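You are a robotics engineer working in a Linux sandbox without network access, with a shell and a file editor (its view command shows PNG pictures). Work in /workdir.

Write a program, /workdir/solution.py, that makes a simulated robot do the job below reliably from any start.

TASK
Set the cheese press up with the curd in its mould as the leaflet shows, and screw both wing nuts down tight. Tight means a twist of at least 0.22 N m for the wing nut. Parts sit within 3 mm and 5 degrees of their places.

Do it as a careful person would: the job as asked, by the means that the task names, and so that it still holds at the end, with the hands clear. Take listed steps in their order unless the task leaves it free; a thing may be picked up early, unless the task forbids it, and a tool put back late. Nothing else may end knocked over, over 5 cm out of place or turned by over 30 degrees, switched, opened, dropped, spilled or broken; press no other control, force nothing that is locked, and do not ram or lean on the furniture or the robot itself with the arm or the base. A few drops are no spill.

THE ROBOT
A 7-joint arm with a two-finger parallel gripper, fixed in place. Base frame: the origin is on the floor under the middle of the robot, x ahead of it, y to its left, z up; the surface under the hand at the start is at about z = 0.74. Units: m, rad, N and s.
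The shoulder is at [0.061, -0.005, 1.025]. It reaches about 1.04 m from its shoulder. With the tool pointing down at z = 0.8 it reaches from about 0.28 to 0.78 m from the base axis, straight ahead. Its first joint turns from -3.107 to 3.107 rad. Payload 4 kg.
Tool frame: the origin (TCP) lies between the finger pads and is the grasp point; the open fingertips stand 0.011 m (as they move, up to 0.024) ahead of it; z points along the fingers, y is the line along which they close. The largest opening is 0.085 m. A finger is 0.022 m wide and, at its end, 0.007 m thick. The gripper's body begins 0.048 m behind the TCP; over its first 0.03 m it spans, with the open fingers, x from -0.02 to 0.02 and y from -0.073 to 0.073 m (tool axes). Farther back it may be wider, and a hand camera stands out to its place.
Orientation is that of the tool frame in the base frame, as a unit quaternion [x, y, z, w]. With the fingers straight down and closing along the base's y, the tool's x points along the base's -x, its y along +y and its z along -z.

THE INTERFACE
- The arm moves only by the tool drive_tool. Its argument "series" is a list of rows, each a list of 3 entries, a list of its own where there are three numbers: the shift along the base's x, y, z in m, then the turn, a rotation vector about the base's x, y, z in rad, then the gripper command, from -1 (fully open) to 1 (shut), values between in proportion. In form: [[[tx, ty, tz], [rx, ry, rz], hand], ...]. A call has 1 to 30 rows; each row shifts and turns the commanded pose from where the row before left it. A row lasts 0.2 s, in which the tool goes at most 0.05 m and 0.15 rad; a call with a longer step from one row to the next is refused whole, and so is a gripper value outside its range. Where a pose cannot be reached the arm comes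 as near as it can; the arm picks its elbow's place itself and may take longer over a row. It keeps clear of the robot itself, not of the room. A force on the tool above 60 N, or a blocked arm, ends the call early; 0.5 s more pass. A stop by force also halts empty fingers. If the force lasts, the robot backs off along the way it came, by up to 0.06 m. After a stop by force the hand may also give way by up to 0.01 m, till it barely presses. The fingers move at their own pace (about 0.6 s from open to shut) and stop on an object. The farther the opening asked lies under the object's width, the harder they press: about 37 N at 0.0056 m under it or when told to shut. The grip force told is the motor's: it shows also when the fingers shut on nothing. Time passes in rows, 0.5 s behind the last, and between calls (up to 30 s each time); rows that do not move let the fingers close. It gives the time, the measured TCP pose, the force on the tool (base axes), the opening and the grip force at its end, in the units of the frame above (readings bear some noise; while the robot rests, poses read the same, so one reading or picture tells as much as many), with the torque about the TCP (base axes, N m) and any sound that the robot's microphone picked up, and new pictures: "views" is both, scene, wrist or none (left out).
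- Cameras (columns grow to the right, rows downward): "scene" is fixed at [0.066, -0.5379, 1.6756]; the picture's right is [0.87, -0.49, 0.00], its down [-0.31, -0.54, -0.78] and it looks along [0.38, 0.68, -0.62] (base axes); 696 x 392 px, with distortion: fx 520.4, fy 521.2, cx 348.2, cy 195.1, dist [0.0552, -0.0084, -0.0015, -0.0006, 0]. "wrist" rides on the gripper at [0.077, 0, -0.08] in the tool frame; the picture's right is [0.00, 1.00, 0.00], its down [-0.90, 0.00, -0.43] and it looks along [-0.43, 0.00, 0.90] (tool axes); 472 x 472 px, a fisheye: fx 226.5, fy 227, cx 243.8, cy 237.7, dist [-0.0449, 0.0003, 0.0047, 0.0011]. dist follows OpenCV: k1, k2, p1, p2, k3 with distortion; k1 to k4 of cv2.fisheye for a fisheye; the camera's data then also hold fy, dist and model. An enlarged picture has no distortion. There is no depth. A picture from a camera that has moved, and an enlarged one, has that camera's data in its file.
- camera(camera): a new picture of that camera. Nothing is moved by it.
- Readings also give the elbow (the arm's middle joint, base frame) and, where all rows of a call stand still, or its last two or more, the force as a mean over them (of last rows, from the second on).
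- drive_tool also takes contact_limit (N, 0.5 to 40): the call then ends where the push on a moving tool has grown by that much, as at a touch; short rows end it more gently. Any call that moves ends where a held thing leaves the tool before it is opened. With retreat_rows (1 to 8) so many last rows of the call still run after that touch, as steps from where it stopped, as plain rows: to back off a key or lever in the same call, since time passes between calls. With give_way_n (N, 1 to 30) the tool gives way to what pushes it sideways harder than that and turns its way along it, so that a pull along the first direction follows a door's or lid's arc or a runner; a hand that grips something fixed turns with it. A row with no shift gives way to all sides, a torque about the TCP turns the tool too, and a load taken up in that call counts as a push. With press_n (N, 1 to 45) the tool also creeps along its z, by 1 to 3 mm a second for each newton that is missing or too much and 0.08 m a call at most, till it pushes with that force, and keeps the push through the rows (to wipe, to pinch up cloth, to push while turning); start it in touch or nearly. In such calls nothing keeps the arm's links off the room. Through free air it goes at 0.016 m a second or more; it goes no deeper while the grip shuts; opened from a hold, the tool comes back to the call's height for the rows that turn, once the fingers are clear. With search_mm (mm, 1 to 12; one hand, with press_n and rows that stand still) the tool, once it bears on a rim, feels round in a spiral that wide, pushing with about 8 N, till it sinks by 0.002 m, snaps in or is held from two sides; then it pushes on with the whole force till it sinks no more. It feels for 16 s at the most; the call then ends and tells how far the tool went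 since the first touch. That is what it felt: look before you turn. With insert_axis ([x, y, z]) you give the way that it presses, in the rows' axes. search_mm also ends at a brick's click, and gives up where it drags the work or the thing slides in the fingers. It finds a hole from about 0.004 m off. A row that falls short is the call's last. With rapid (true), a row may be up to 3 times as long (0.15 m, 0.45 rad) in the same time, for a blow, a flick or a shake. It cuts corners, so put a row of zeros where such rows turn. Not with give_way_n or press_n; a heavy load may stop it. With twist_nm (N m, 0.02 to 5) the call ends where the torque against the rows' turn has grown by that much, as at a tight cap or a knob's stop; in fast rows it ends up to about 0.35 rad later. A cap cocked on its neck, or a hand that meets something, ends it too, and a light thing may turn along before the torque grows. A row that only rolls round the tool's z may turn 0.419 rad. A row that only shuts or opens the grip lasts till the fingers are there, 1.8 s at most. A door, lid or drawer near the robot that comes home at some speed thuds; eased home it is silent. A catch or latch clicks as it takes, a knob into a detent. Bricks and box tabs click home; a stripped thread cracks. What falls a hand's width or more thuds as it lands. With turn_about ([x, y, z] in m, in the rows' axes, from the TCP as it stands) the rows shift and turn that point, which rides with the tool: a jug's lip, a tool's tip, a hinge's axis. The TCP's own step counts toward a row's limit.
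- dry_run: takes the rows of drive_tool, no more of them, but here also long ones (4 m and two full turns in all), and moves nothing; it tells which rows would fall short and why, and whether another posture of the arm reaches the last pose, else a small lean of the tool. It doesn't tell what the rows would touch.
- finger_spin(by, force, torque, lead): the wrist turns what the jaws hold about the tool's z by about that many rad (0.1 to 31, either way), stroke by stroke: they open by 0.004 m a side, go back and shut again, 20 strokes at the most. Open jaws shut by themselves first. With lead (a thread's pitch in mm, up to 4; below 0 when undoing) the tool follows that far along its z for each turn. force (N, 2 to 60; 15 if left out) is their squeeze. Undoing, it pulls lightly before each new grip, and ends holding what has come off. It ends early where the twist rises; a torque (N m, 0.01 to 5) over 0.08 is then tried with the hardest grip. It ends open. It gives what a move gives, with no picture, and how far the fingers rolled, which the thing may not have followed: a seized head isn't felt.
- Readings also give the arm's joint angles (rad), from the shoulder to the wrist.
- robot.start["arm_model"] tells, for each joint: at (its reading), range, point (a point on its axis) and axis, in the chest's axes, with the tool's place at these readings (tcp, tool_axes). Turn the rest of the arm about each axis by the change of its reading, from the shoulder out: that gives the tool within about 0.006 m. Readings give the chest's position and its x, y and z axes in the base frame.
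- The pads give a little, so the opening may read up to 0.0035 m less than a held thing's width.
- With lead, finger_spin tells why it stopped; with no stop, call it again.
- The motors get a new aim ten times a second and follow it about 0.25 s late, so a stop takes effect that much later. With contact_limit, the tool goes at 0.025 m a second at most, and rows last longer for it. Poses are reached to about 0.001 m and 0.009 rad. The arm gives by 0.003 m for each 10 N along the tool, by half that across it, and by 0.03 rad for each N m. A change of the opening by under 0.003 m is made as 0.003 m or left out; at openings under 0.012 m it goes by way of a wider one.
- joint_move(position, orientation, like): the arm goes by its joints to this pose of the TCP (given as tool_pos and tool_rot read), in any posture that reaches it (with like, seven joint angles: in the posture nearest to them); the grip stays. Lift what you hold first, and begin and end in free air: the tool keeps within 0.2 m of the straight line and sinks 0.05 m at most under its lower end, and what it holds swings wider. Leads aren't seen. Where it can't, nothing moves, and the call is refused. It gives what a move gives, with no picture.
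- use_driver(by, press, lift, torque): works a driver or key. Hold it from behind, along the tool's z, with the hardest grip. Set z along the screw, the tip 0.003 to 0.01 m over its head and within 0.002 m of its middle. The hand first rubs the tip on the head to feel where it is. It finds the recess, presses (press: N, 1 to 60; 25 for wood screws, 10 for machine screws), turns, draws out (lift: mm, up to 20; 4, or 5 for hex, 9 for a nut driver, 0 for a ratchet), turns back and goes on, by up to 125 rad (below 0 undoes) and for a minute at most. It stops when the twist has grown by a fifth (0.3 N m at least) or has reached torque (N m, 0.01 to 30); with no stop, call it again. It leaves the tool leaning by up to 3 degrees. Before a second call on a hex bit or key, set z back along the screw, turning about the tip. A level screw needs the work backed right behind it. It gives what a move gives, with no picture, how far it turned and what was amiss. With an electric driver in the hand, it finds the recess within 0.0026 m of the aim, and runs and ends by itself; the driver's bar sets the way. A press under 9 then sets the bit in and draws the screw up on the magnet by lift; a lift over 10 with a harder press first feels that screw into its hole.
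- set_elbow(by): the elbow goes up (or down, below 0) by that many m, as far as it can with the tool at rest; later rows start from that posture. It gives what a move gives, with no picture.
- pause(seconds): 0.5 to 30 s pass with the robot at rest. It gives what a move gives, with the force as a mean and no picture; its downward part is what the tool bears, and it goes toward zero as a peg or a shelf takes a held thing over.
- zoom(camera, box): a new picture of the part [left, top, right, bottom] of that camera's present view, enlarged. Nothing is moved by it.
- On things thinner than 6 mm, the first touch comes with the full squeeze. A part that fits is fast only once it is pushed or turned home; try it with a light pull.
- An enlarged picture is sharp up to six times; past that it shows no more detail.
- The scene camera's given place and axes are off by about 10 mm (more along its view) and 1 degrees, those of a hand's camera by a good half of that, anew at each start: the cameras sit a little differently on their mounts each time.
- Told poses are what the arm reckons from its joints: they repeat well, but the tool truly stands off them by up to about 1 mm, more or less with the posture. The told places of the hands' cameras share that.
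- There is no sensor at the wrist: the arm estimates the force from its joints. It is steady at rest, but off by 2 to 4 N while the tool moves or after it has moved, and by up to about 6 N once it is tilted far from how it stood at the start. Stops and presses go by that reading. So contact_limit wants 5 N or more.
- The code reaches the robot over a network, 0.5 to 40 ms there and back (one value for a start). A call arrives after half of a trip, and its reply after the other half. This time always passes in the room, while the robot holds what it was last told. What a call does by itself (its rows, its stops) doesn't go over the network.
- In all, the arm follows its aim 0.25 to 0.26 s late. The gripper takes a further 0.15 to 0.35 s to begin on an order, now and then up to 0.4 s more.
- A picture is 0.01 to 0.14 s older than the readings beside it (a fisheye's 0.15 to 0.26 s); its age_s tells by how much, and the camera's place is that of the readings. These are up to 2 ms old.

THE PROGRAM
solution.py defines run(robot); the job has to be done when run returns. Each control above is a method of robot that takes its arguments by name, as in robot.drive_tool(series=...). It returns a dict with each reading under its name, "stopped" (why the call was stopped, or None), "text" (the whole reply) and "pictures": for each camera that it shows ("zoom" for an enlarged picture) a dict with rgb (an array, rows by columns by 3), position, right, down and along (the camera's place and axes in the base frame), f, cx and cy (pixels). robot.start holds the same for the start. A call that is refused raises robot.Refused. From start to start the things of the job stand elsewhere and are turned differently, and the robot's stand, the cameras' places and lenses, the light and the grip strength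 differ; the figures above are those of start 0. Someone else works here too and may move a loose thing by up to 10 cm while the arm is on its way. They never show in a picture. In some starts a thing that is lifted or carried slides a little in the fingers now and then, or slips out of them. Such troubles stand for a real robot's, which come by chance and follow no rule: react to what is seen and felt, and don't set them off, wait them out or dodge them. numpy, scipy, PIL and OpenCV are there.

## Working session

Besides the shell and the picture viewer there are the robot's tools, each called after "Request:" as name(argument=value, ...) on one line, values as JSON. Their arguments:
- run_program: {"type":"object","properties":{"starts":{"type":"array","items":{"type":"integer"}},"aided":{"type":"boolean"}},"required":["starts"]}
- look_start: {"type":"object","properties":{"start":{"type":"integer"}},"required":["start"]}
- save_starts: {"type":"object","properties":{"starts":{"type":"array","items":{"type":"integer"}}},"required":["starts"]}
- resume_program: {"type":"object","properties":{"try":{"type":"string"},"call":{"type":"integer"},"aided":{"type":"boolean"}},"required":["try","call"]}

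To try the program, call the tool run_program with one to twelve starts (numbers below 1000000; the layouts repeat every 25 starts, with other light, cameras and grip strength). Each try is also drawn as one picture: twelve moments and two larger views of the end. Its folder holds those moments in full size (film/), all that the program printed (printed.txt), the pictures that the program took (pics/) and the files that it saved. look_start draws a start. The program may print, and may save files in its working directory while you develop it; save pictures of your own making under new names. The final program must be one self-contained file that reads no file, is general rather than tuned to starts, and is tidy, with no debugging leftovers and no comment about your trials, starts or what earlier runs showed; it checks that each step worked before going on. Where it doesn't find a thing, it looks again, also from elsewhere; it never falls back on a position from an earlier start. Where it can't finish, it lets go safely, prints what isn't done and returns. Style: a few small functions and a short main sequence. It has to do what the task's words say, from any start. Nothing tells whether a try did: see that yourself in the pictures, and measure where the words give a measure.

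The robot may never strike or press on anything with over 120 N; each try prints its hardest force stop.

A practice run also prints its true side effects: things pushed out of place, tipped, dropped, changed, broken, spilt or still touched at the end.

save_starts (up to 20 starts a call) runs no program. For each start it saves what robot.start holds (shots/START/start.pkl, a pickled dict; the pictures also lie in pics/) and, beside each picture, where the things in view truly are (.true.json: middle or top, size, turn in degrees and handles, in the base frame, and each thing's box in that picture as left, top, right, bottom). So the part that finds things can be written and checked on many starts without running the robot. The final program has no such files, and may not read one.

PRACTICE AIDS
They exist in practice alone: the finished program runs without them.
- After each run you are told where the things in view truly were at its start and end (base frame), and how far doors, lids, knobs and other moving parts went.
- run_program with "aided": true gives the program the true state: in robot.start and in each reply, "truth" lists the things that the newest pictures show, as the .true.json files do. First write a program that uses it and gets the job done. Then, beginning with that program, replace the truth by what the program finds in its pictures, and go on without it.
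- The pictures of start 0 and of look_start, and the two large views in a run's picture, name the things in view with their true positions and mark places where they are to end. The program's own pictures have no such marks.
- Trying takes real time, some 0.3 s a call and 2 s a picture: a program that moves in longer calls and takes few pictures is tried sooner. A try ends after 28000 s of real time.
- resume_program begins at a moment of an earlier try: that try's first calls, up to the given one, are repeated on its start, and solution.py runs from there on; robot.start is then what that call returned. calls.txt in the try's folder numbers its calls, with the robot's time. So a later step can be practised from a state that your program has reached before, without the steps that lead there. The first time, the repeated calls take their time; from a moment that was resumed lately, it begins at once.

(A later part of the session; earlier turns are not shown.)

```bash
cd /workdir && wc -l src/*.py dev.py && cat src/a_base.py src/b_arm.py src/c_shapes.py
```

```text
   97 src/a_base.py
   94 src/b_arm.py
  138 src/c_shapes.py
   84 src/d_view.py
  108 src/e_fit.py
  227 src/f_find.py
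  126 src/g_plan.py
  537 src/h_cell.py
   74 dev.py
 1485 total
"""Sets the cheese press up as its leaflet shows and screws both wing nuts down tight.

Poses are 4 x 4 matrices in the base frame. A part's own frame has its origin under its middle
and its z along its axis. Units: m, rad, N.
"""
import cv2
import numpy as np
from scipy import ndimage
from scipy.spatial import ConvexHull
from scipy.spatial.distance import cdist
from scipy.spatial.transform import Rotation

TABLE = 0.74
SHOULDER = np.array([0.06, 0.0, 1.025])
UPPER_ARM, FOREARM, HAND_LENGTH = 0.421, 0.314, 0.31
WIDEST = 0.085
X, Y, Z = np.eye(3)
ALL_ROUND = np.radians(np.arange(0, 360, 15))


class Trouble(Exception):
    """A step could not be done."""


class Missed(Trouble):
    """A part is not where it should be; the step can be tried again."""


# ---------------------------------------------------------------- geometry

def frame(place=(0, 0, 0), turn=(0, 0, 0)):
    pose = np.eye(4)
    pose[:3, :3] = Rotation.from_rotvec(turn).as_matrix()
    pose[:3, 3] = place
    return pose


def apply(pose, points):
    return np.asarray(points) @ pose[:3, :3].T + pose[:3, 3]


def shifted(pose, by):
    return frame(by) @ pose


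def nudged(pose, changes, axes=np.eye(3)):
    """The pose after a shift and a turn about its own origin, both given in those axes."""
    return frame(pose[:3, 3] + axes @ changes[:3], axes @ changes[3:6]) @ frame(-pose[:3, 3]) @ pose


def turn_of(pose):
    return Rotation.from_matrix(pose[:3, :3]).as_rotvec()


def wrap(angle):
    return (angle + np.pi) % (2 * np.pi) - np.pi


def heading(angle):
    return np.array([np.cos(angle), np.sin(angle), 0.0])


def bearing(point):
    """The direction in which the point lies from the shoulder."""
    return np.arctan2(point[1] - SHOULDER[1], point[0] - SHOULDER[0])


def swing(start, end):
    """The shortest turn that takes one direction to another."""
    axis = np.cross(start, end)
    size = np.linalg.norm(axis)
    return axis / max(size, 1e-9) * np.arctan2(size, np.dot(start, end))


def hand_pose(place, yaw, lean=(0, 0, 0)):
    """Fingers down with the camera toward yaw, then leant by a rotation vector."""
    return frame(place, lean) @ frame(turn=yaw * Z) @ frame(turn=np.pi * X)


def lean_toward(direction, angle):
    return np.cross(-Z, heading(direction)) * angle


def lean_and_yaw(pose):
    lean = swing(-Z, pose[:3, 2])
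    side = frame(turn=-lean)[:3, :3] @ pose[:3, 0]
    return lean, np.arctan2(side[1], side[0])


def fingertip(opening):
    """How far the fingertips stand ahead of the TCP; the fingers swing on links."""
    return np.sqrt(0.0572 ** 2 - (opening / 2 - 0.006) ** 2) - 0.0329


inverse = np.linalg.inv




# ---------------------------------------------------------------- the arm

def route(start, goal, step=0.04, long_way=False):
    """Poses along a straight line to the goal, turning the short or the long way round."""
    (lean0, yaw0), (lean1, yaw1) = lean_and_yaw(start), lean_and_yaw(goal)
    shift, turn = (goal - start)[:3, 3], wrap(yaw1 - yaw0)
    turn -= long_way * np.copysign(2 * np.pi, turn)
    rows = max(np.linalg.norm(shift) / step, (abs(turn) + np.linalg.norm(lean1 - lean0)) / 0.125)
    return [hand_pose(start[:3, 3] + t * shift, yaw0 + t * turn, lean0 + t * (lean1 - lean0))
            for t in np.linspace(0, 1, int(rows) + 2)[1:]]


def wrist_of(pose):
    return pose[:3, 3] - HAND_LENGTH * pose[:3, 2] - SHOULDER


def pulled_in(pose):
    """The pose, brought as much nearer to the robot as the arm's length asks for."""
    wrist = wrist_of(pose)
    excess = np.hypot(*wrist[:2]) - np.sqrt(0.722 ** 2 - wrist[2] ** 2)
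    return shifted(pose, -max(0.0, excess) * heading(np.arctan2(wrist[1], wrist[0])))


def strain(pose):
    """How near the arm, with its elbow up, comes to its limits at this pose; 0 is at ease."""
    wrist = wrist_of(pose)
    stretch, out = np.linalg.norm(wrist), heading(np.arctan2(wrist[1], wrist[0]))
    drop = np.arccos(np.clip((FOREARM ** 2 + stretch ** 2 - UPPER_ARM ** 2) / (2 * FOREARM * stretch), -1, 1))
    slope = np.arcsin(wrist[2] / stretch) - drop
    forearm = np.cos(slope) * out + np.sin(slope) * Z
    hinge = swing(forearm, pose[:3, 2])
    bend = np.linalg.norm(hinge)
    twist = np.arccos(np.clip(hinge @ np.cross(Z, out) / (bend + 1e-9), -1, 1))
    roll = np.arctan2(pose[:3, 0] @ hinge, pose[:3, 0] @ np.cross(pose[:3, 2], hinge))
    excess = [(stretch - 0.7) / 0.015, (stretch - 0.726) / 0.001, (0.33 - stretch) / 0.02,
              (0.5 - bend) / 0.2, (bend - 1.75) / 0.1, (twist - 2.0) / 0.3, (abs(roll) - 2.2) / 0.25]
    return (np.maximum(excess, 0) ** 2).sum()


class Arm:
    """Drives the tool and keeps track of the pose and the opening that were asked for."""

    def __init__(self, robot):
        self.robot = robot
        self.reading = robot.start
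        self.aim = self.pose
        self.opening = WIDEST

    @property
    def pose(self):
        return frame(self.reading["tool_pos"], Rotation.from_quat(self.reading["tool_rot"]).as_rotvec())

    def follow(self, poses, **limits):
        """Runs through the poses; returns why it ended early, or None."""
        hand = float(np.clip(1 - 2 * self.opening / WIDEST, -1, 1))
        for first in range(0, len(poses), 30):
            rows = []
            for pose in poses[first:first + 30]:
                rows.append([list((pose - self.aim)[:3, 3]), list(turn_of(pose @ inverse(self.aim))), hand])
                self.aim = pose
            self.reading = self.robot.drive_tool(series=rows, **limits)
            why = self.reading["stopped"] or ("out of reach" if "out of reach" in self.reading["text"] else None)
            if why:
                self.aim = self.pose
                return why
            lag = np.r_[(self.pose - self.aim)[:3, 3], turn_of(self.pose @ inverse(self.aim))]
            self.aim = nudged(self.aim, 0.3 * lag)
        return None

    def move(self, goal, step=0.04, **limits):
        return self.follow(route(self.aim, goal, step), **limits)

    def jump(self, goal):
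        """Goes by the joints to a pose in free air, with the elbow up; returns whether it could."""
        direction = bearing(goal[:3, 3])
        like = [direction, 0.4, 0, 1.5, 0, 1.1, wrap(lean_and_yaw(goal)[1] - direction)]
        try:
            self.reading = self.robot.joint_move(position=list(goal[:3, 3]), like=like,
                                                 orientation=list(Rotation.from_matrix(goal[:3, :3]).as_quat()))
        except self.robot.Refused:
            return False
        self.aim = self.pose
        return True

    def grip(self, opening):
        self.opening = opening
        self.follow([self.aim])
        return self.reading["width"]

    def rest(self, seconds=0.5):
        self.reading = self.robot.pause(seconds=seconds)
        return self.reading


# ---------------------------------------------------------------- shapes

def segment(start, end):
    """Points along a straight edge, each with the edge's direction."""
    way = np.subtract(end, start)
    count = int(np.clip(np.linalg.norm(way) / 0.002, 3, 30))
    return np.c_[start + np.outer((np.arange(count) + 0.5) / count, way), np.tile(way / np.linalg.norm(way), (count, 1))]


def circle(radius, height, x=0.0):
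    angles = np.linspace(0, 2 * np.pi, int(np.clip(radius * 3200, 20, 80)), endpoint=False)
    cos, sin = np.cos(angles), np.sin(angles)
    return np.c_[x + radius * cos, radius * sin, np.full(len(cos), height), -sin, cos, 0 * cos]


class Tube:
    """An upright cylinder, hollow where it has a bore, and wider at the top by its flare."""

    def __init__(self, radius, low, high, bore=0.0, x=0.0, flare=0.0):
        self.radius, self.low, self.high, self.bore, self.x, self.flare = radius, low, high, bore, x, flare

    def distance(self, points):
        up = points[..., 2]
        out = np.hypot(points[..., 0] - self.x, points[..., 1]) - self.flare * (up - self.low) / (self.high - self.low)
        wall = np.maximum(out - self.radius, self.bore - out) if self.bore else out - self.radius
        return np.maximum(wall, np.maximum(self.low - up, up - self.high))

    def edges(self, eye):
        """Its rims, and its two flanks as seen from the eye."""
        rims = [circle(radius + more, height, self.x) for radius in (self.radius, self.bore) if radius
                for height, more in ((self.low, 0), (self.high, self.flare))]
        toward = np.arctan2(eye[1], eye[0] - self.x)
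        aside = np.arccos(self.radius / max(self.radius, np.hypot(eye[1], eye[0] - self.x)))
        feet = [self.x * X + self.radius * heading(toward + side * aside) for side in (-1, 1) if not self.flare]
        return np.vstack(rims + [segment(foot + self.low * Z, foot + self.high * Z) for foot in feet])


class Hoop:
    """A level ring of round section: a rolled rim."""

    def __init__(self, radius, height, section):
        self.radius, self.height, self.section = radius, height, section

    def distance(self, points):
        return np.hypot(np.hypot(points[..., 0], points[..., 1]) - self.radius, points[..., 2] - self.height) - self.section

    def edges(self, eye):
        core = circle(self.radius, self.height)
        aside = np.cross(core[:, 3:], eye - core[:, :3])
        aside = np.c_[self.section * aside / np.linalg.norm(aside, axis=1, keepdims=True), 0 * aside]
        return np.vstack([core - aside, core + aside])


class Prism:
    """A convex outline, drawn out between two levels of a frame of its own."""

    def __init__(self, outline, low, high, pose=np.eye(4)):
        self.rings = [apply(pose, np.c_[outline, np.full(len(outline), level)]) for level in (low, high)]
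        self.faces = np.unique(ConvexHull(np.vstack(self.rings)).equations.round(6), axis=0)

    def distance(self, points):
        return (points @ self.faces[:, :3].T + self.faces[:, 3]).max(axis=-1)

    def edges(self, eye):
        sides = [segment(ring[k - 1], ring[k]) for ring in self.rings for k in range(len(ring))]
        return np.vstack(sides + [segment(*ends) for ends in zip(*self.rings)])


class Placed:
    """A solid that stands at a pose within a larger shape."""

    def __init__(self, solid, pose):
        self.solid, self.pose, self.back = solid, pose, inverse(pose)

    def distance(self, points):
        return self.solid.distance(apply(self.back, points))

    def edges(self, eye):
        edges = self.solid.edges(apply(self.back, eye))
        return np.c_[apply(self.pose, edges[:, :3]), edges[:, 3:] @ self.pose[:3, :3].T]


def block(xs, ys, zs):
    return Prism([(xs[0], ys[0]), (xs[1], ys[0]), (xs[1], ys[1]), (xs[0], ys[1])], *zs)


def distance(shape, pose, points):
    """How far the points lie outside a shape that stands at that pose."""
    local = apply(inverse(pose), points)
    return np.min([solid.distance(local) for solid in shape], axis=0)


def points_on(solid):
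    return np.vstack([solid.edges(eye)[:, :3] for eye in (X, Y)])[::2]


def hand_shape(opening, shorter=0.0):
    half, tip = opening / 2, fingertip(opening)
    fingers = [solid for side in (-1, 1) for solid in (
        block((-0.011, 0.011), (side * half, side * (half + 0.007)), (tip - 0.038, tip - shorter)),
        block((-0.007, 0.007), (side * half, side * (half + 0.015)), (tip - 0.038, tip - 0.009)),
        Prism([(side * (half + 0.003), tip - 0.038), (side * (half + 0.024), tip - 0.038), (side * 0.073, -0.06),
               (side * 0.06, -0.085), (side * 0.005, -0.085)], -0.017, 0.017, frame(turn=np.ones(3) * 2 * np.pi / 3 ** 1.5)))]
    return fingers + [block((-0.038, 0.038), (-0.04, 0.04), (-0.085, -0.06))]


def pad_sides(opening):
    """The light side of each finger pad, which faces the hand camera."""
    half, tip = opening / 2, fingertip(opening)
    return [block((0.0108, 0.011), (side * (half + 0.00155), side * (half + 0.0066)), (tip - 0.0378, tip - 0.004)) for side in (-1, 1)]


WRIST = [block((-0.043, 0.043), (-0.046, 0.046), (-0.25, -0.08)),
         block((-0.06, 0.06), (-0.06, 0.06), (-0.37, -0.25)),
         block((0.04, 0.106), (-0.019, 0.019), (-0.12, -0.071)),
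         block((-0.066, -0.035), (-0.023, 0.023), (-0.13, -0.085)),
         block((0.03, 0.081), (-0.049, 0.049), (-0.186, -0.14))]

POST_X, POST_TOP = 0.072, 0.152
WING = np.array([(0.0087, 0.0035), (0.0207, 0.0095), (0.0207, 0.022), (0.0125, 0.023), (0.008, 0.012)])
SHAPES = {
    "base": [block((-0.0947, 0.0947), (-0.0617, 0.0617), (0.003, 0.022)), Tube(0.038, 0.022, 0.025, bore=0.0351)]
    + [Tube(radius, low, high, x=x) for x in (-POST_X, POST_X)
       for radius, low, high in ((0.009, 0.022, 0.026), (0.0069, 0.026, 0.115), (0.0036, 0.115, POST_TOP))],
    "dish": [Hoop(0.053, 0.0203, 0.0017), Hoop(0.0315, 0.0076, 0.0016), Tube(0.046, 0.0045, 0.0073),
             Tube(0.0465, 0.004, 0.02, bore=0.0445, flare=0.0075)],
    "mould": [Hoop(0.0278, 0.061, 0.001), Tube(0.0285, 0, 0.061, bore=0.0269)],
    "curd": [Tube(0.0244, 0.001, 0.037)],
    "follower": [Tube(0.0251, 0, 0.012), Tube(0.009, 0.012, 0.035), Tube(0.0076, 0.035, 0.0363)],
    "pusher": [Tube(0.0197, 0, 0.036)],
    "bar": [block((-0.092, 0.092), (-0.015, 0.015), (0, 0.018))] + [Tube(0.0047, 0, 0.018, x=x) for x in (-POST_X, POST_X)],
    "washer": [Tube(0.0129, 0, 0.008, bore=0.0047)],
    "nut": [Tube(0.00875, 0, 0.012, bore=0.004)]
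    + [Prism(WING * (side, 1), -0.002, 0.002, frame(turn=np.pi / 2 * X)) for side in (-1, 1)],
    "board": [Tube(0.043, 0, 0.008)],
}
```

```bash
cd /workdir && cat src/d_view.py src/e_fit.py src/f_find.py
```

```text
# ---------------------------------------------------------------- pictures

FAINT = 0.02


def sample(image, pixels):
    if not pixels.size:
        return np.zeros(pixels.shape[:-1] + image.shape[2:])
    flat = np.clip(pixels, -9, 9999).astype(np.float32).reshape(-1, pixels.shape[-2], 2)
    return cv2.remap(image, flat, None, cv2.INTER_LINEAR).reshape(pixels.shape[:-1] + image.shape[2:])


def lens_of(picture):
    return np.array([[picture["f"], 0, picture["cx"]], [0, picture["fy"], picture["cy"]], [0, 0, 1]]), np.array(picture["dist"])


def told_camera(picture):
    axes = np.array([picture["right"], picture["down"], picture["along"]]).T
    return frame(picture["position"], Rotation.from_matrix(axes).as_rotvec())


class View:
    """An enlarged picture of the hand camera, with the hand's pose and opening at that moment."""

    def __init__(self, picture, offset, tool, opening):
        self.told, self.tool, self.opening = told_camera(picture), tool, opening
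        self.camera = self.told @ offset
        self.focal, self.centre = picture["f"], np.array([picture["cx"], picture["cy"]])
        colour = cv2.GaussianBlur(picture["rgb"].astype(np.float32), (0, 0), 0.9) + 25
        self.tone, self.level = np.log(colour), cv2.GaussianBlur(colour, (0, 0), 3)
        self.slopes = [cv2.Sobel(colour, -1, *order, scale=1 / 8) for order in ((1, 0), (0, 1))]
        self.clear = np.pad(np.ones(np.subtract(self.tone.shape[:2], 2), np.float32), 1)
        for solid in hand_shape(opening, shorter=0.0045):
            outline = cv2.convexHull(self.pixels(apply(self.tool, np.vstack(solid.rings))).astype(np.int32))
            cv2.fillConvexPoly(self.clear, outline, 0)
        self.clear = cv2.erode(self.clear, np.ones((7, 7)))
        self.raw = picture

    def pixels(self, points):
        rays = (points - self.camera[:3, 3]) @ self.camera[:3, :3]
        return self.focal * rays[..., :2] / np.maximum(rays[..., 2:], 0.005) + self.centre

    def shows(self, points):
        return sample(self.clear, self.pixels(points)) > 0.99

    def contrast(self, pixels, across, offsets=0):
        """How fast the colour changes in those directions, at or beside those pixels."""
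        slope = sum(sample(self.slopes[k], pixels + offsets) * across[..., k:k + 1] for k in (0, 1))
        return np.linalg.norm(slope / (sample(self.level, pixels) + 1e-6), axis=-1)


class Eye:
    """The hand camera, with its offset from where it is told to be once that is measured."""

    def __init__(self, robot, arm):
        self.robot, self.arm = robot, arm
        self.lens = robot.start["pictures"]["wrist"]
        self.mount, self.offset = inverse(arm.pose) @ told_camera(self.lens), np.eye(4)

    def whole(self):
        self.arm.rest()
        return self.robot.camera(camera="wrist")["pictures"]["wrist"]

    def zoom(self, middle, half):
        """An enlarged picture of a square that is given by the slopes of its rays."""
        corners = np.clip(middle + half * np.array([[-1, -1], [1, -1], [1, 1], [-1, 1]]), -2, 2)
        u, v = cv2.fisheye.distortPoints(corners[None].astype(float), *lens_of(self.lens))[0].T
        box = np.clip([max(u[0], u[3]), max(v[0], v[1]), min(u[1], u[2]), min(v[2], v[3])], 0, len(self.lens["rgb"]) - 1)
        self.arm.rest()
        picture = self.robot.zoom(camera="wrist", box=[int(edge) for edge in box])["pictures"]["zoom"]
        return View(picture, self.offset, self.arm.pose, self.arm.reading["width"])

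    def look(self, point, radius):
        """An enlarged picture of a ball of that radius round the point."""
        ray = apply(inverse(self.arm.pose @ self.mount @ self.offset), point)
        return self.zoom(ray[:2] / ray[2], max(0.15, radius * np.linalg.norm(ray) / ray[2] ** 2))

    def look_at_fingers(self, opening):
        self.arm.grip(opening)
        view = self.look(self.arm.pose[:3, 3], opening / 2 + 0.02)
        view.clear[3:-3, 3:-3] = 1
        return view


# ---------------------------------------------------------------- fitting shapes to pictures

def sight_lines(points, eye, length):
    ways = (eye - points) / np.linalg.norm(eye - points, axis=1, keepdims=True)
    return points[:, None] + ways[:, None] * np.r_[0.001:0.02:0.0015, 0.02:length:0.003][:, None]


def own_edges(shape, pose, eye):
    """The shape's edge points, in its own frame, that it does not itself hide from the eye."""
    eye = apply(inverse(pose), eye)
    edges = np.vstack([solid.edges(eye) for solid in shape])
    return edges[distance(shape, np.eye(4), sight_lines(edges[:, :3], eye, 0.13)).min(axis=1) > -0.0002]


def visible_edges(shape, pose, view, others=()):
    """Those of its edge points that are in the picture, behind neither the hand nor the other parts."""
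    eye = view.camera[:3, 3]
    edges = own_edges(shape, pose, eye)
    edges = edges[view.shows(apply(pose, edges[:, :3]))]
    for other in others:
        lines = sight_lines(apply(pose, edges[:, :3]), eye, max(0.13, other.place[2] + other.size - pose[2, 3]))
        edges = edges[distance(other.shape, other.pose, lines).min(axis=1) > -0.0002]
    return edges


def drawn(edges, pose, view):
    """Where edge points fall in the picture, the directions across them, and their pixels to the metre."""
    points = apply(pose, edges[:, :3])
    pixels = view.pixels(points)
    along = view.pixels(apply(pose, edges[:, :3] + 1e-4 * edges[:, 3:])) - pixels
    across = along[:, ::-1] * [1, -1] / (np.linalg.norm(along, axis=1, keepdims=True) + 1e-9)
    return pixels, across, view.focal / apply(inverse(view.camera), points)[:, 2]


def nearest_edges(edges, pose, view, reach):
    """For each edge point: the picture's edge next to it, the direction across, and how much it counts."""
    pixels, across, scale = drawn(edges, pose, view)
    steps = np.linspace(-2.5, 2.5, 51)
    spans = across * np.maximum(reach * scale, 1.0)[:, None]
    profile = view.contrast(pixels[:, None], across[:, None], spans[:, None] * steps[:, None])
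    profile = np.sqrt(ndimage.gaussian_filter1d(profile ** 2, 4, axis=1))
    left, middle, right = profile[:, :-2], profile[:, 1:-1], profile[:, 2:]
    merit = middle * np.exp(-steps[1:-1] ** 2) * (middle > left) * (middle >= right)
    best = np.arange(len(edges)), merit.argmax(axis=1)
    fine = 0.05 * (left[best] - right[best]) / np.minimum(left[best] - 2 * middle[best] + right[best], -1e-9)
    found = pixels + spans * (steps[1:-1][best[1]] + np.clip(fine, -0.05, 0.05))[:, None]
    return found, across / np.linalg.norm(spans, axis=1, keepdims=True), merit[best] / (merit[best] + FAINT)


def adjust(scene, spread, reaches, others=()):
    """Finds the small changes, each of about its spread, that lay drawn edges on those seen.

    scene(changes) gives a shape, its pose and the view for each picture; it may also move the views' cameras.
    """
    spread = np.asarray(spread, float)
    changes = np.zeros(len(spread))
    for reach in reaches:
        edges = [visible_edges(*shown, others) for shown in scene(changes * spread)]

        def pixels(trial):
            return np.vstack([view.pixels(apply(pose, some[:, :3])) for (_, pose, view), some in zip(scene(trial * spread), edges)])

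        for _ in range(4):
            slopes, now = np.array([pixels(changes + step) for step in 0.01 * np.eye(len(spread))]), pixels(changes)
            seen = [nearest_edges(some, pose, view, reach) for (_, pose, view), some in zip(scene(changes * spread), edges)]
            found, across, weight = (np.concatenate(column) for column in zip(*seen))
            gaps, slopes = ((found - now) * across).sum(axis=1), ((slopes - now) / 0.01 * across).sum(axis=2)
            weight = weight / (1 + (gaps / 0.6) ** 2)
            changes += np.linalg.solve(slopes * weight @ slopes.T + np.eye(len(spread)), slopes @ (weight * gaps) - changes)
    return changes * spread


def fitted(shape, guess, views, spread, reaches, others=(), axes=np.eye(3)):
    """The pose near the guess at which the shape's edges lie on those seen."""
    def scene(changes):
        pose = nudged(guess, changes, axes)
        return [(shape, pose, view) for view in views]

    return nudged(guess, adjust(scene, spread, reaches, others), axes)


def outline_marks(shape, pose, views, others):
    """How well the pictures show an edge at each edge point, up to 1, and how much outline the point stands for."""
    marks, shares = [], []
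    for view in views:
        pixels, across, scale = drawn(visible_edges(shape, pose, view, others), pose, view)
        crossing, running = view.contrast(pixels, across) ** 2, view.contrast(pixels, across[:, ::-1] * [1, -1]) ** 2
        marks.extend((crossing - running) / (crossing + running + FAINT ** 2))
        shares.extend(1 / np.exp(-(cdist(pixels, pixels) / (0.0015 * scale)) ** 2).sum(axis=0))
    return np.array(marks), np.array(shares)


def agreement(shape, pose, views, others=()):
    """How well the shape's edges show in the pictures, from 0 to 1."""
    marks, shares = outline_marks(shape, pose, views, others)
    return marks @ shares / max(shares.sum(), 20)


def best_fit(shape, guesses, views, spread, reach, others=(), axes=np.eye(3)):
    """Fits the shape from each guess, and keeps the pose that explains most outline, less that guess's doubt."""
    fits = []
    for doubt, guess in guesses:
        pose = fitted(shape, guess, views, spread, np.geomspace(reach, 0.0005, 4), others, axes)
        marks, shares = outline_marks(shape, pose, views, others)
        fits.append(((marks - 0.2 - doubt) @ shares, pose))
    return max(fits, key=lambda fit: fit[0])[1]


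# ---------------------------------------------------------------- finding things

# For each part: points on a face that shows from above, that face's tone (red less green, blue less
# green, green; as logarithms) and how much this tone may differ.
WING_FACES = np.array([(x * side, y, z) for x, z in ((0.013, 0.011), (0.016, 0.017)) for y in (-0.002, 0.002) for side in (-1, 1)])
FACES = {
    "base": (circle(0.07, 0.022)[:, :3] * [1.25, 0.84, 1], (0.04, -0.05, 4.55), (0.08, 0.1, 0.5)),
    "dish": (circle(0.02, 0.005), (0.09, -0.13, 5.15), (0.08, 0.1, 0.4)),
    "mould": (circle(0.02, 0.06), (0.26, -0.26, 4.05), (0.2, 0.2, 0.5)),
    "curd": (circle(0.012, 0.038), (0.11, -0.23, 5.2), (0.08, 0.1, 0.4)),
    "follower": (circle(0.019, 0.012), (0.26, -0.35, 4.9), (0.09, 0.14, 0.45)),
    "pusher": (circle(0.012, 0.036), (0.28, -0.21, 4.45), (0.13, 0.15, 0.55)),
    "bar": (circle(0.01, 0.018), (0.26, -0.35, 4.95), (0.09, 0.15, 0.45)),
    "washer": (circle(0.009, 0.008), (0.8, -0.11, 4.35), (0.3, 0.14, 0.6)),
    "nut": (WING_FACES, (0.2, -0.65, 5.0), (0.25, 0.45, 0.9)),
    "board": (circle(0.02, 0.008), (0.3, -0.42, 4.75), (0.09, 0.12, 0.4)),
}
OUTLINE_HEIGHT = {"base": 0.023, "dish": 0.022, "mould": 0.06, "curd": 0.042, "follower": 0.012, "pusher": 0.036,
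                  "bar": 0.018, "washer": 0.008, "nut": 0.01, "board": 0.008}
TURNS = {"base": np.arange(0, np.pi, 0.06), "bar": np.arange(0, np.pi, 0.05), "nut": np.arange(0, 2 * np.pi, 0.17)}
ON_ITS_SIDE = frame(0.00875 * Z, np.pi / 2 * X)
ON_A_TOP = np.array([0.005, 0.005, 0.0004, 0.003, 0.003, 0.1])
IN_THE_HAND = np.array([0.002, 0.0005, 0.002, 0.015, 0.03, 0.015])
CELL = 0.0015


class Part:
    def __init__(self, name, pose):
        self.name, self.shape, self.pose = name, SHAPES[name], pose
        self.size = np.linalg.norm(np.vstack(self.clouds()) - self.place, axis=1).max()

    @property
    def place(self):
        return self.pose[:3, 3]

    def clouds(self):
        return [apply(self.pose, points_on(solid)) for solid in self.shape]


def level_grid(middle, reach, cell):
    steps = np.arange(-reach, reach, cell)
    return middle + np.stack(np.broadcast_arrays(steps, steps[:, None], 0.0), axis=-1)


def line_chart(views, middle, reach):
    """The edges seen on the level through middle, from above; a complex number holds each one's doubled angle."""
    grid, lines, count = level_grid(middle, reach, CELL), 0, 0
    for view in views:
        tone = sample(view.tone, view.pixels(grid))
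        slope = (cv2.Sobel(tone, -1, 1, 0) + 1j * cv2.Sobel(tone, -1, 0, 1)) / 8
        seen = cv2.erode(view.shows(grid).astype(np.uint8), np.ones((3, 3)))
        lines += seen * (slope ** 2).sum(axis=2) / ((np.abs(slope) ** 2).sum(axis=2) + 0.03 ** 2)
        count += seen
    return ndimage.gaussian_filter(lines / np.maximum(count, 1), 0.8), grid


def likely_poses(name, views, middle, reach):
    """Poses on the table at which the part's outline shows best, each with its score."""
    rest, level = ON_ITS_SIDE if name == "nut" else np.eye(4), OUTLINE_HEIGHT[name]
    edges = own_edges(SHAPES[name], rest, 9 * Z)
    points, ways = apply(rest, edges[:, :3]), edges[:, 3:] @ rest[:3, :3].T
    flat = (abs(points[:, 2] - level) < 0.0055) & (abs(ways[:, 2]) < 0.5)
    points, ways = points[flat, :2] @ [1, 1j] / CELL, ways[flat, :2] @ [1, 1j]
    size = int(abs(points).max()) + 2
    lines, grid = line_chart(views, np.r_[middle[:2], TABLE + level], reach + size * CELL)
    turns, scores = TURNS.get(name, [0.0]), []
    for turn in turns:
        kernel, spots = np.zeros((2 * size + 1,) * 2, complex), points * np.exp(1j * turn) + size * (1 + 1j)
        np.add.at(kernel, (np.rint(spots.imag).astype(int), np.rint(spots.real).astype(int)), -(ways * np.exp(1j * turn)) ** 2)
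        scores.append(sum(cv2.filter2D(half(lines).astype(np.float32), -1, half(kernel) / len(points)) for half in (np.real, np.imag)))
    best, turned = np.max(scores, axis=0), np.argmax(scores, axis=0)
    peaks = (best == ndimage.maximum_filter(best, 11)) & (np.linalg.norm(grid[..., :2] - middle[:2], axis=2) < reach)
    found = sorted(zip(*np.nonzero(peaks)), key=lambda at: -best[at])[:40]
    return [(best[at], frame(grid[at] - level * Z, turns[turned[at]] * Z) @ rest) for at in found]


def off_colour(name, pose, views):
    """How far the part's face is from its usual colour: about 0 for a match, up to 1."""
    face, usual, leeway = FACES[name]
    points = apply(pose, face[:, :3])
    tones = np.vstack([sample(view.tone, view.pixels(points))[view.shows(points)] for view in views])
    if not len(tones):
        return 0.3
    red, green, blue = np.median(tones, axis=0)
    return min(1.0, 0.15 * (((np.array([red - green, blue - green, green]) - usual) / leeway) ** 2).sum())


def curd_rests(top, board):
    """Ways in which the curd may rest with its top at about this place, each with a doubt.

    It stands on the table or on its board, or leans on the board's edge, which tips it away from the board.
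    """
    away = (top - board.place) * [1, 1, 0] if board else X
    far, way = np.linalg.norm(away), np.arctan2(away[1], away[0])
    rests = [(0.2 * (far < 0.063), 0.038, 0, way), (0.1 * (far > 0.05), 0.046, 0, way),
             (0.2 * (not 0.048 < far < 0.08), 0.0425, np.interp(far, [0.056, 0.061, 0.074], [0.31, 0.25, 0.165]), way)]
    rests += [(0.08, 0.043, 0.25, turn) for turn in ALL_ROUND[::3]]
    return [(doubt, frame([*top[:2], TABLE + height], tilt * heading(turn + np.pi / 2)) @ frame(-0.038 * Z))
            for doubt, height, tilt, turn in rests]


def settled(name, pose, views, others):
    """The part's exact pose, from a rough one."""
    if name != "curd":
        return best_fit(SHAPES[name], [(0, pose)], views, ON_A_TOP, 0.005, others)
    guesses = curd_rests(pose[:3, 3], next((other for other in others if other.name == "board"), None))
    return best_fit(SHAPES[name], guesses, views, [0.003, 0.003, 0.0006, 0.02, 0.02, 0.1], 0.003, others)


def in_the_open(place, views, room):
    """Whether no wall or board hides this place from all of the pictures."""
    lines = [np.linspace(view.camera[:3, 3], place + 0.02 * Z, 60) for view in views]
    return not len(room) or any(cdist(line, room).min() > 0.013 for line in lines)


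def find(name, views, middle, reach, others=(), room=()):
    """The best match for the part near middle, away from the other parts, with its score."""
    guesses = [(score - off_colour(name, pose, views), pose) for score, pose in likely_poses(name, views, middle, reach)
               if all(distance(other.shape, other.pose, pose[:3, 3] + 0.005 * Z) > 0.006 for other in others if other.name != "board")]
    matches = [(0.0, None)]
    for _, pose in sorted(guesses, key=lambda guess: -guess[0]):
        near = [view for view in views if view.shows(np.vstack(Part(name, pose).clouds())).mean() > 0.2]
        if near and in_the_open(pose[:3, 3], near, room):
            pose = settled(name, pose, near, others)
            matches.append((agreement(SHAPES[name], pose, near, others) - off_colour(name, pose, near), pose))
        if len(matches) > 3 or matches[-1][0] > 0.7:
            break
    return max(matches, key=lambda match: match[0])


def stereo_points(first, second, offset):
    """Points of the room, from two fisheye pictures that were taken a few centimetres apart."""
    greys = [cv2.cvtColor(shot["rgb"], cv2.COLOR_RGB2GRAY) for shot in (first, second)]
    here = cv2.goodFeaturesToTrack(greys[0], 4000, 0.001, 3)
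    there = cv2.calcOpticalFlowPyrLK(*greys, here, None, winSize=(13, 13))[0]
    back = cv2.calcOpticalFlowPyrLK(*greys[::-1], there, None, winSize=(13, 13))[0]
    cameras, rays = [told_camera(shot) @ offset for shot in (first, second)], []
    for shot, camera, pixels in zip((first, second), cameras, (here, there)):
        slopes = cv2.fisheye.undistortPoints(pixels, *lens_of(shot))[:, 0]
        rays.append(np.c_[slopes, np.ones(len(slopes))] @ camera[:3, :3].T)
    normal, step = np.cross(*rays), (cameras[1] - cameras[0])[:3, 3]
    size = np.linalg.norm(normal, axis=1) + 1e-9
    depth = (np.cross(step, rays[1]) * normal).sum(axis=1) / size ** 2
    good = (np.linalg.norm(back - here, axis=2)[:, 0] < 0.3) & (abs(normal @ step) / size < 0.002) & (depth > 0.1)
    return (cameras[0][:3, 3] + rays[0] * depth[:, None])[good]


def grain_at(shot, offset, points):
    """The fine texture of a fisheye picture, brought to even strength, where these points would show."""
    grey = np.log(shot["rgb"].sum(axis=2, dtype=np.float32) + 60)
    fine = cv2.GaussianBlur(grey, (0, 0), 1.2) - cv2.GaussianBlur(grey, (0, 0), 3)
    rays = apply(inverse(told_camera(shot) @ offset), points)
    slopes = rays[..., :2] / np.maximum(rays[..., 2:], 0.001)
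    pixels = cv2.fisheye.distortPoints(slopes.reshape(1, -1, 2), *lens_of(shot)).reshape(slopes.shape)
    return sample(fine / np.sqrt(cv2.GaussianBlur(fine ** 2, (0, 0), 5) + 1e-5), pixels) * (np.linalg.norm(slopes, axis=-1) < 1.6)


def wall_points(pairs, offset, middle, cloud):
    """Points on the upright plane near middle on which the pairs of pictures agree best; none if they do not agree."""
    grid, chart, best = level_grid(middle, 0.6, 0.005), 0, (0.55, np.zeros((0, 3)))
    for pair in pairs:
        for height in np.arange(0.03, 0.26, 0.008):
            one, other = (grain_at(shot, offset, grid + height * Z) for shot in pair)
            chart += np.dstack([2 * one * other, (one ** 2 + other ** 2) * (one * other != 0)])
    distances, along = np.arange(0.15, 0.6, 0.004), np.arange(-0.7, 0.7, 0.014)[:, None]
    for way in np.radians(np.arange(360)):
        lines = distances[:, None, None] * heading(way) + along * heading(way + np.pi / 2)
        alike, seen = sample(chart, (lines[:, 20:-20, :2] + 0.6) / 0.005).sum(axis=1).T
        hidden = ((cloud - middle) @ heading(way) > distances[:, None] + 0.03).mean(axis=1)
        scores = alike / (seen + 400) - hidden
        best = max(best, (scores.max(), middle + lines[scores.argmax()]), key=lambda wall: wall[0])
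    return np.vstack([best[1] + height * Z for height in np.arange(0, 0.66, 0.02)])


def board_points(cloud):
    """Evenly spread points on the steep boards that the cloud shows, such as the leaflet, down to the table."""
    chance, faces = np.random.default_rng(0), [np.zeros((0, 3))]
    while len(cloud) > 100:
        a, b, c = cloud[chance.integers(len(cloud), size=(3, 1500))]
        normals = np.cross(b - a, c - a)
        normals /= np.linalg.norm(normals, axis=1, keepdims=True) + 1e-12
        gaps = abs(normals @ cloud.T - (normals * a).sum(axis=1, keepdims=True))
        steep = np.linalg.norm(normals[:, :2], axis=1) > 0.6
        gap = gaps[((gaps < 0.007).sum(axis=1) * steep).argmax()]
        on, cloud = cloud[gap < 0.01], cloud[gap > 0.025]
        if len(on) < 100:
            break
        middle = on.mean(axis=0)
        normal = np.linalg.svd(on - middle, full_matrices=False)[2][2]
        along = np.cross(normal, Z) / np.linalg.norm(normal[:2])
        up = np.cross(along, normal)
        ends = np.percentile((on - middle) @ along, [1, 99]) + [-0.025, 0.025]
        rises = (np.arange(TABLE, np.percentile(on[:, 2], 99) + 0.02, 0.015) - middle[2]) / up[2]
        faces.append(np.array([middle + far * along + rise * up for far in np.arange(*ends, 0.015) for rise in rises]))
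    return np.vstack(faces)


def room_points(pairs, offset, middle):
    """Points on the wall and the boards that stand round middle."""
    cloud = np.vstack([stereo_points(*pair, offset) for pair in pairs])
    cloud = cloud[(np.linalg.norm(cloud - middle, axis=1) < 0.5) & (cloud[:, 2] > TABLE + 0.05)]
    wall = wall_points(pairs, offset, middle, cloud)
    return np.vstack([wall, board_points(cloud[cdist(cloud, wall).min(axis=1, initial=1) > 0.05])])


def in_fingers(name, pose, views, others, slides):
    """The pose of a held part, which may have slid down or turned between the pads, and how well it shows.

    A small part's distance from the camera is poorly told by its size, so that is taken from where it sat.
    """
    shape, tool, eye = SHAPES[name], views[0].tool, views[0].camera[:3, 3]
    if name == "curd":
        across = (inverse(pose) @ tool)[:, 1]
        shape = [Placed(solid, np.eye(4) - 0.088 * np.outer(across, across)) for solid in shape]
    pads = apply(tool, 0.012 * Z)
    guesses = [(0.02 * bool(slide) + 0.12 * bool(pitch), frame(pads - slide * Z, pitch * tool[:3, 1]) @ shifted(pose, -pads))
               for slide in slides for pitch in (0, -0.2, 0.2)]
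    seen = best_fit(shape, guesses, views, IN_THE_HAND, 0.0018, others, tool[:3, :3])
    score = agreement(shape, seen, views, others)
    if name in ("dish", "bar"):
        return seen, score
    middle = apply(seen, own_edges(shape, seen, eye)[:, :3]).mean(axis=0)
    ray, moved = (middle - eye) / np.linalg.norm(middle - eye), middle - apply(pose @ inverse(seen), middle)
    too_far, sunk = np.linalg.lstsq(np.vstack([np.c_[ray, -Z], [0.15, 0]]), np.r_[moved, 0], rcond=None)[0]
    return shifted(seen, -ray * (too_far if 0.002 < sunk < 2 * max(slides) else moved @ ray)), score
```

```bash
cd /workdir && cat src/g_plan.py
```

```text
# ---------------------------------------------------------------- planning

# For each part: its width in the fingers, the opening asked to hold it, the openings to take it and to
# let it go, and how high the fingertips stay over its underside.
GRIPS = {
    "dish": (0.004, 0.0, 0.03, 0.02, None),
    "mould": (0.057, 0.052, 0.077, 0.07, 0.038),
    "curd": (0.047, 0.0445, 0.07, 0.06, 0.024),
    "follower": (0.018, 0.01, 0.04, 0.026, 0.016),
    "pusher": (0.04, 0.032, 0.06, 0.052, 0.02),
    "bar": (0.03, 0.022, 0.05, 0.042, 0.003),
    "washer": (0.025, 0.017, 0.045, 0.036, 0.0015),
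    "nut": (0.0414, 0.033, 0.06, 0.054, 0.0015),
}
OVERHEAD = 0.99
CRASH = 30


def pitched_grasp(width, height, pitch):
    """The hand astride the z axis, closing along y and leant about it, with its lowest corner at that height."""
    tips = np.array([0.012 * np.sin(pitch), 0, height + 0.011 * abs(np.sin(pitch))])
    return hand_pose(tips, 0, lean_toward(0, pitch)) @ frame(-fingertip(width) * Z)


def spins_of(name, pose):
    """The turns of a part about its own axis that make no difference at this pose."""
    return [0, np.pi] if name == "bar" or (name == "nut" and pose[2, 2] < 0.7) else ALL_ROUND


def grasps(part, seat):
    """The hand's poses in the part's frame, each with a price.

    A lying nut that is to be stood up is gripped so that the camera will then be on top of the hand.
    """
    width, height = GRIPS[part.name][0], GRIPS[part.name][4]
    if part.name == "dish":
        rim = frame([0, 0.0525, 0.022], -0.45 * X) @ frame(0.011 * Z)
        return [(0, rim @ hand_pose(0 * Z, yaw)) for yaw in (0, np.pi)]
    pitches, frames = [0, 8, 16, 24, 32, 40, -10, -20], [np.eye(4)]
    if part.name == "nut" and part.pose[2, 2] > 0.7:
        frames = [frame(0.008 * Z, np.pi / 2 * Z)]
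    elif part.name == "nut":
        frames = [inverse(ON_ITS_SIDE) @ frame(-0.0157 * Y, yaw * Z) for yaw in (-np.pi / 2, np.pi / 2)]
        if seat[2, 2] > 0.7:
            pitches, frames = [0, -12, -24, -36], frames[:1]
    upright = [(4 * pitch ** 2 - 2 * min(pitch, 0) * (part.name != "nut"), own @ pitched_grasp(width, height, pitch))
               for pitch in np.radians(pitches) for own in frames]
    rolls = (-0.17, 0.17, -0.3, 0.3) if part.name == "bar" else ()
    return upright + [(price + 3 + 50 * roll ** 2, frame(0.015 * abs(roll) * Z, roll * X) @ grasp)
                      for roll in rolls for price, grasp in upright[:3]]


def squared(name, hold):
    """How a part sits in the hand once the pads have pressed its sides flat against them."""
    axis = hold[:3, 2]
    return hold if name == "dish" else frame(0.015 * Z, swing(axis, axis * [1, 0, 1])) @ frame(-0.015 * Z) @ hold


def backed_off(pose, by=0.03):
    return pose @ frame(-by * Z)


def overhead(pose):
    return pulled_in(shifted(pose, max(0.0, OVERHEAD - pose[2, 3]) * Z))


class Clutter:
    """The points round a place that the hand has to keep clear of, and the poses at which it has failed."""

    def __init__(self, room, parts, place, barred=()):
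        self.barred = barred
        clouds = [room] + [cloud for part in parts for cloud in part.clouds()]
        clouds = [cloud[np.linalg.norm(cloud - place, axis=1) < 0.42] for cloud in clouds]
        clouds = [np.vstack([clouds[0], 9 * Z])] + [cloud for cloud in clouds[1:] if len(cloud)]
        self.points, self.starts = np.vstack(clouds), np.cumsum([0] + [len(cloud) for cloud in clouds[:-1]])

    def gaps(self, shape, pose):
        """The gap to each solid, to the room (less a margin for its rough measure) and to the table."""
        gaps = np.minimum.reduceat(distance(shape, pose, self.points), self.starts)
        lowest = min(apply(pose, np.vstack(solid.rings))[:, 2].min() for solid in WRIST)
        return np.r_[gaps[0] - 0.012, gaps[1:], lowest - TABLE - 0.005]

    def price(self, shape, pose):
        gaps = self.gaps(shape, pose)
        failures = sum(np.linalg.norm(pose - failed) < 0.4 for failed in self.barred)
        return ((np.maximum(0.016 - gaps, 0) / 0.008) ** 2).sum() + CRASH * (gaps < 0.001).sum() + 15 * failures


def best_pose(poses, clutter, opening):
    """The pose that is easiest to reach and has most room, after its price."""
    shape, best = hand_shape(opening) + WRIST, (np.inf, 0)
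    prices = [strain(pose) + strain(shifted(pose, 0.05 * Z)) / 4 for pose in poses]
    for index in np.argsort(prices):
        if prices[index] < best[0]:
            crowding = max(clutter.price(shape, pose) for pose in (poses[index], backed_off(poses[index])))
            best = min(best, (prices[index] + crowding, index))
    return best[0], poses[best[1]]


def skimming(poses, points, press, floor):
    """The poses, set as low as these points of the hand allow: over the floor, and over the press where they pass it."""
    heights = []
    for pose in poses:
        x, y, z = apply(inverse(press) @ pose, points).T
        heights.append(pose[2, 3] + (np.where((abs(x) < 0.115) & (abs(y) < 0.08), 0.18, floor) - z).max())
    return [shifted(pose, (height - pose[2, 3]) * Z) for pose, height in zip(poses, ndimage.maximum_filter1d(heights, 3))]


def flight(start, goal, shape, room, detours, settle=list):
    """Poses from start to goal, at the heights that settle gives them; the hand turns where there is most room."""
    here, there = start[:3, 3], goal[:3, 3]
    clutter, best = Clutter(room, [], (here + there) / 2), (np.inf, None)
    for via in [(here + there) / 2, here, there] + detours:
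        before, after = shifted(start, via - here), shifted(goal, via - there)
        for long_way in (False, True):
            poses = [start] + route(start, before) + route(before, after, long_way=long_way) + route(after, goal)
            poses = [pulled_in(pose) for pose in settle(poses)]
            price = 0.1 * sum(pose[2, 3] - TABLE for pose in poses) + max(map(strain, poses))
            if price < best[0]:
                price += max(clutter.price(shape, pose) for pose in poses[::3])
                best = min(best, (price, poses), key=lambda choice: choice[0])
    if max(clutter.gaps(shape, pose)[0] < -0.012 for pose in best[1][4:] + best[1][-1:]):
        raise Missed("there is no free way for the hand")
    return best[1]
```

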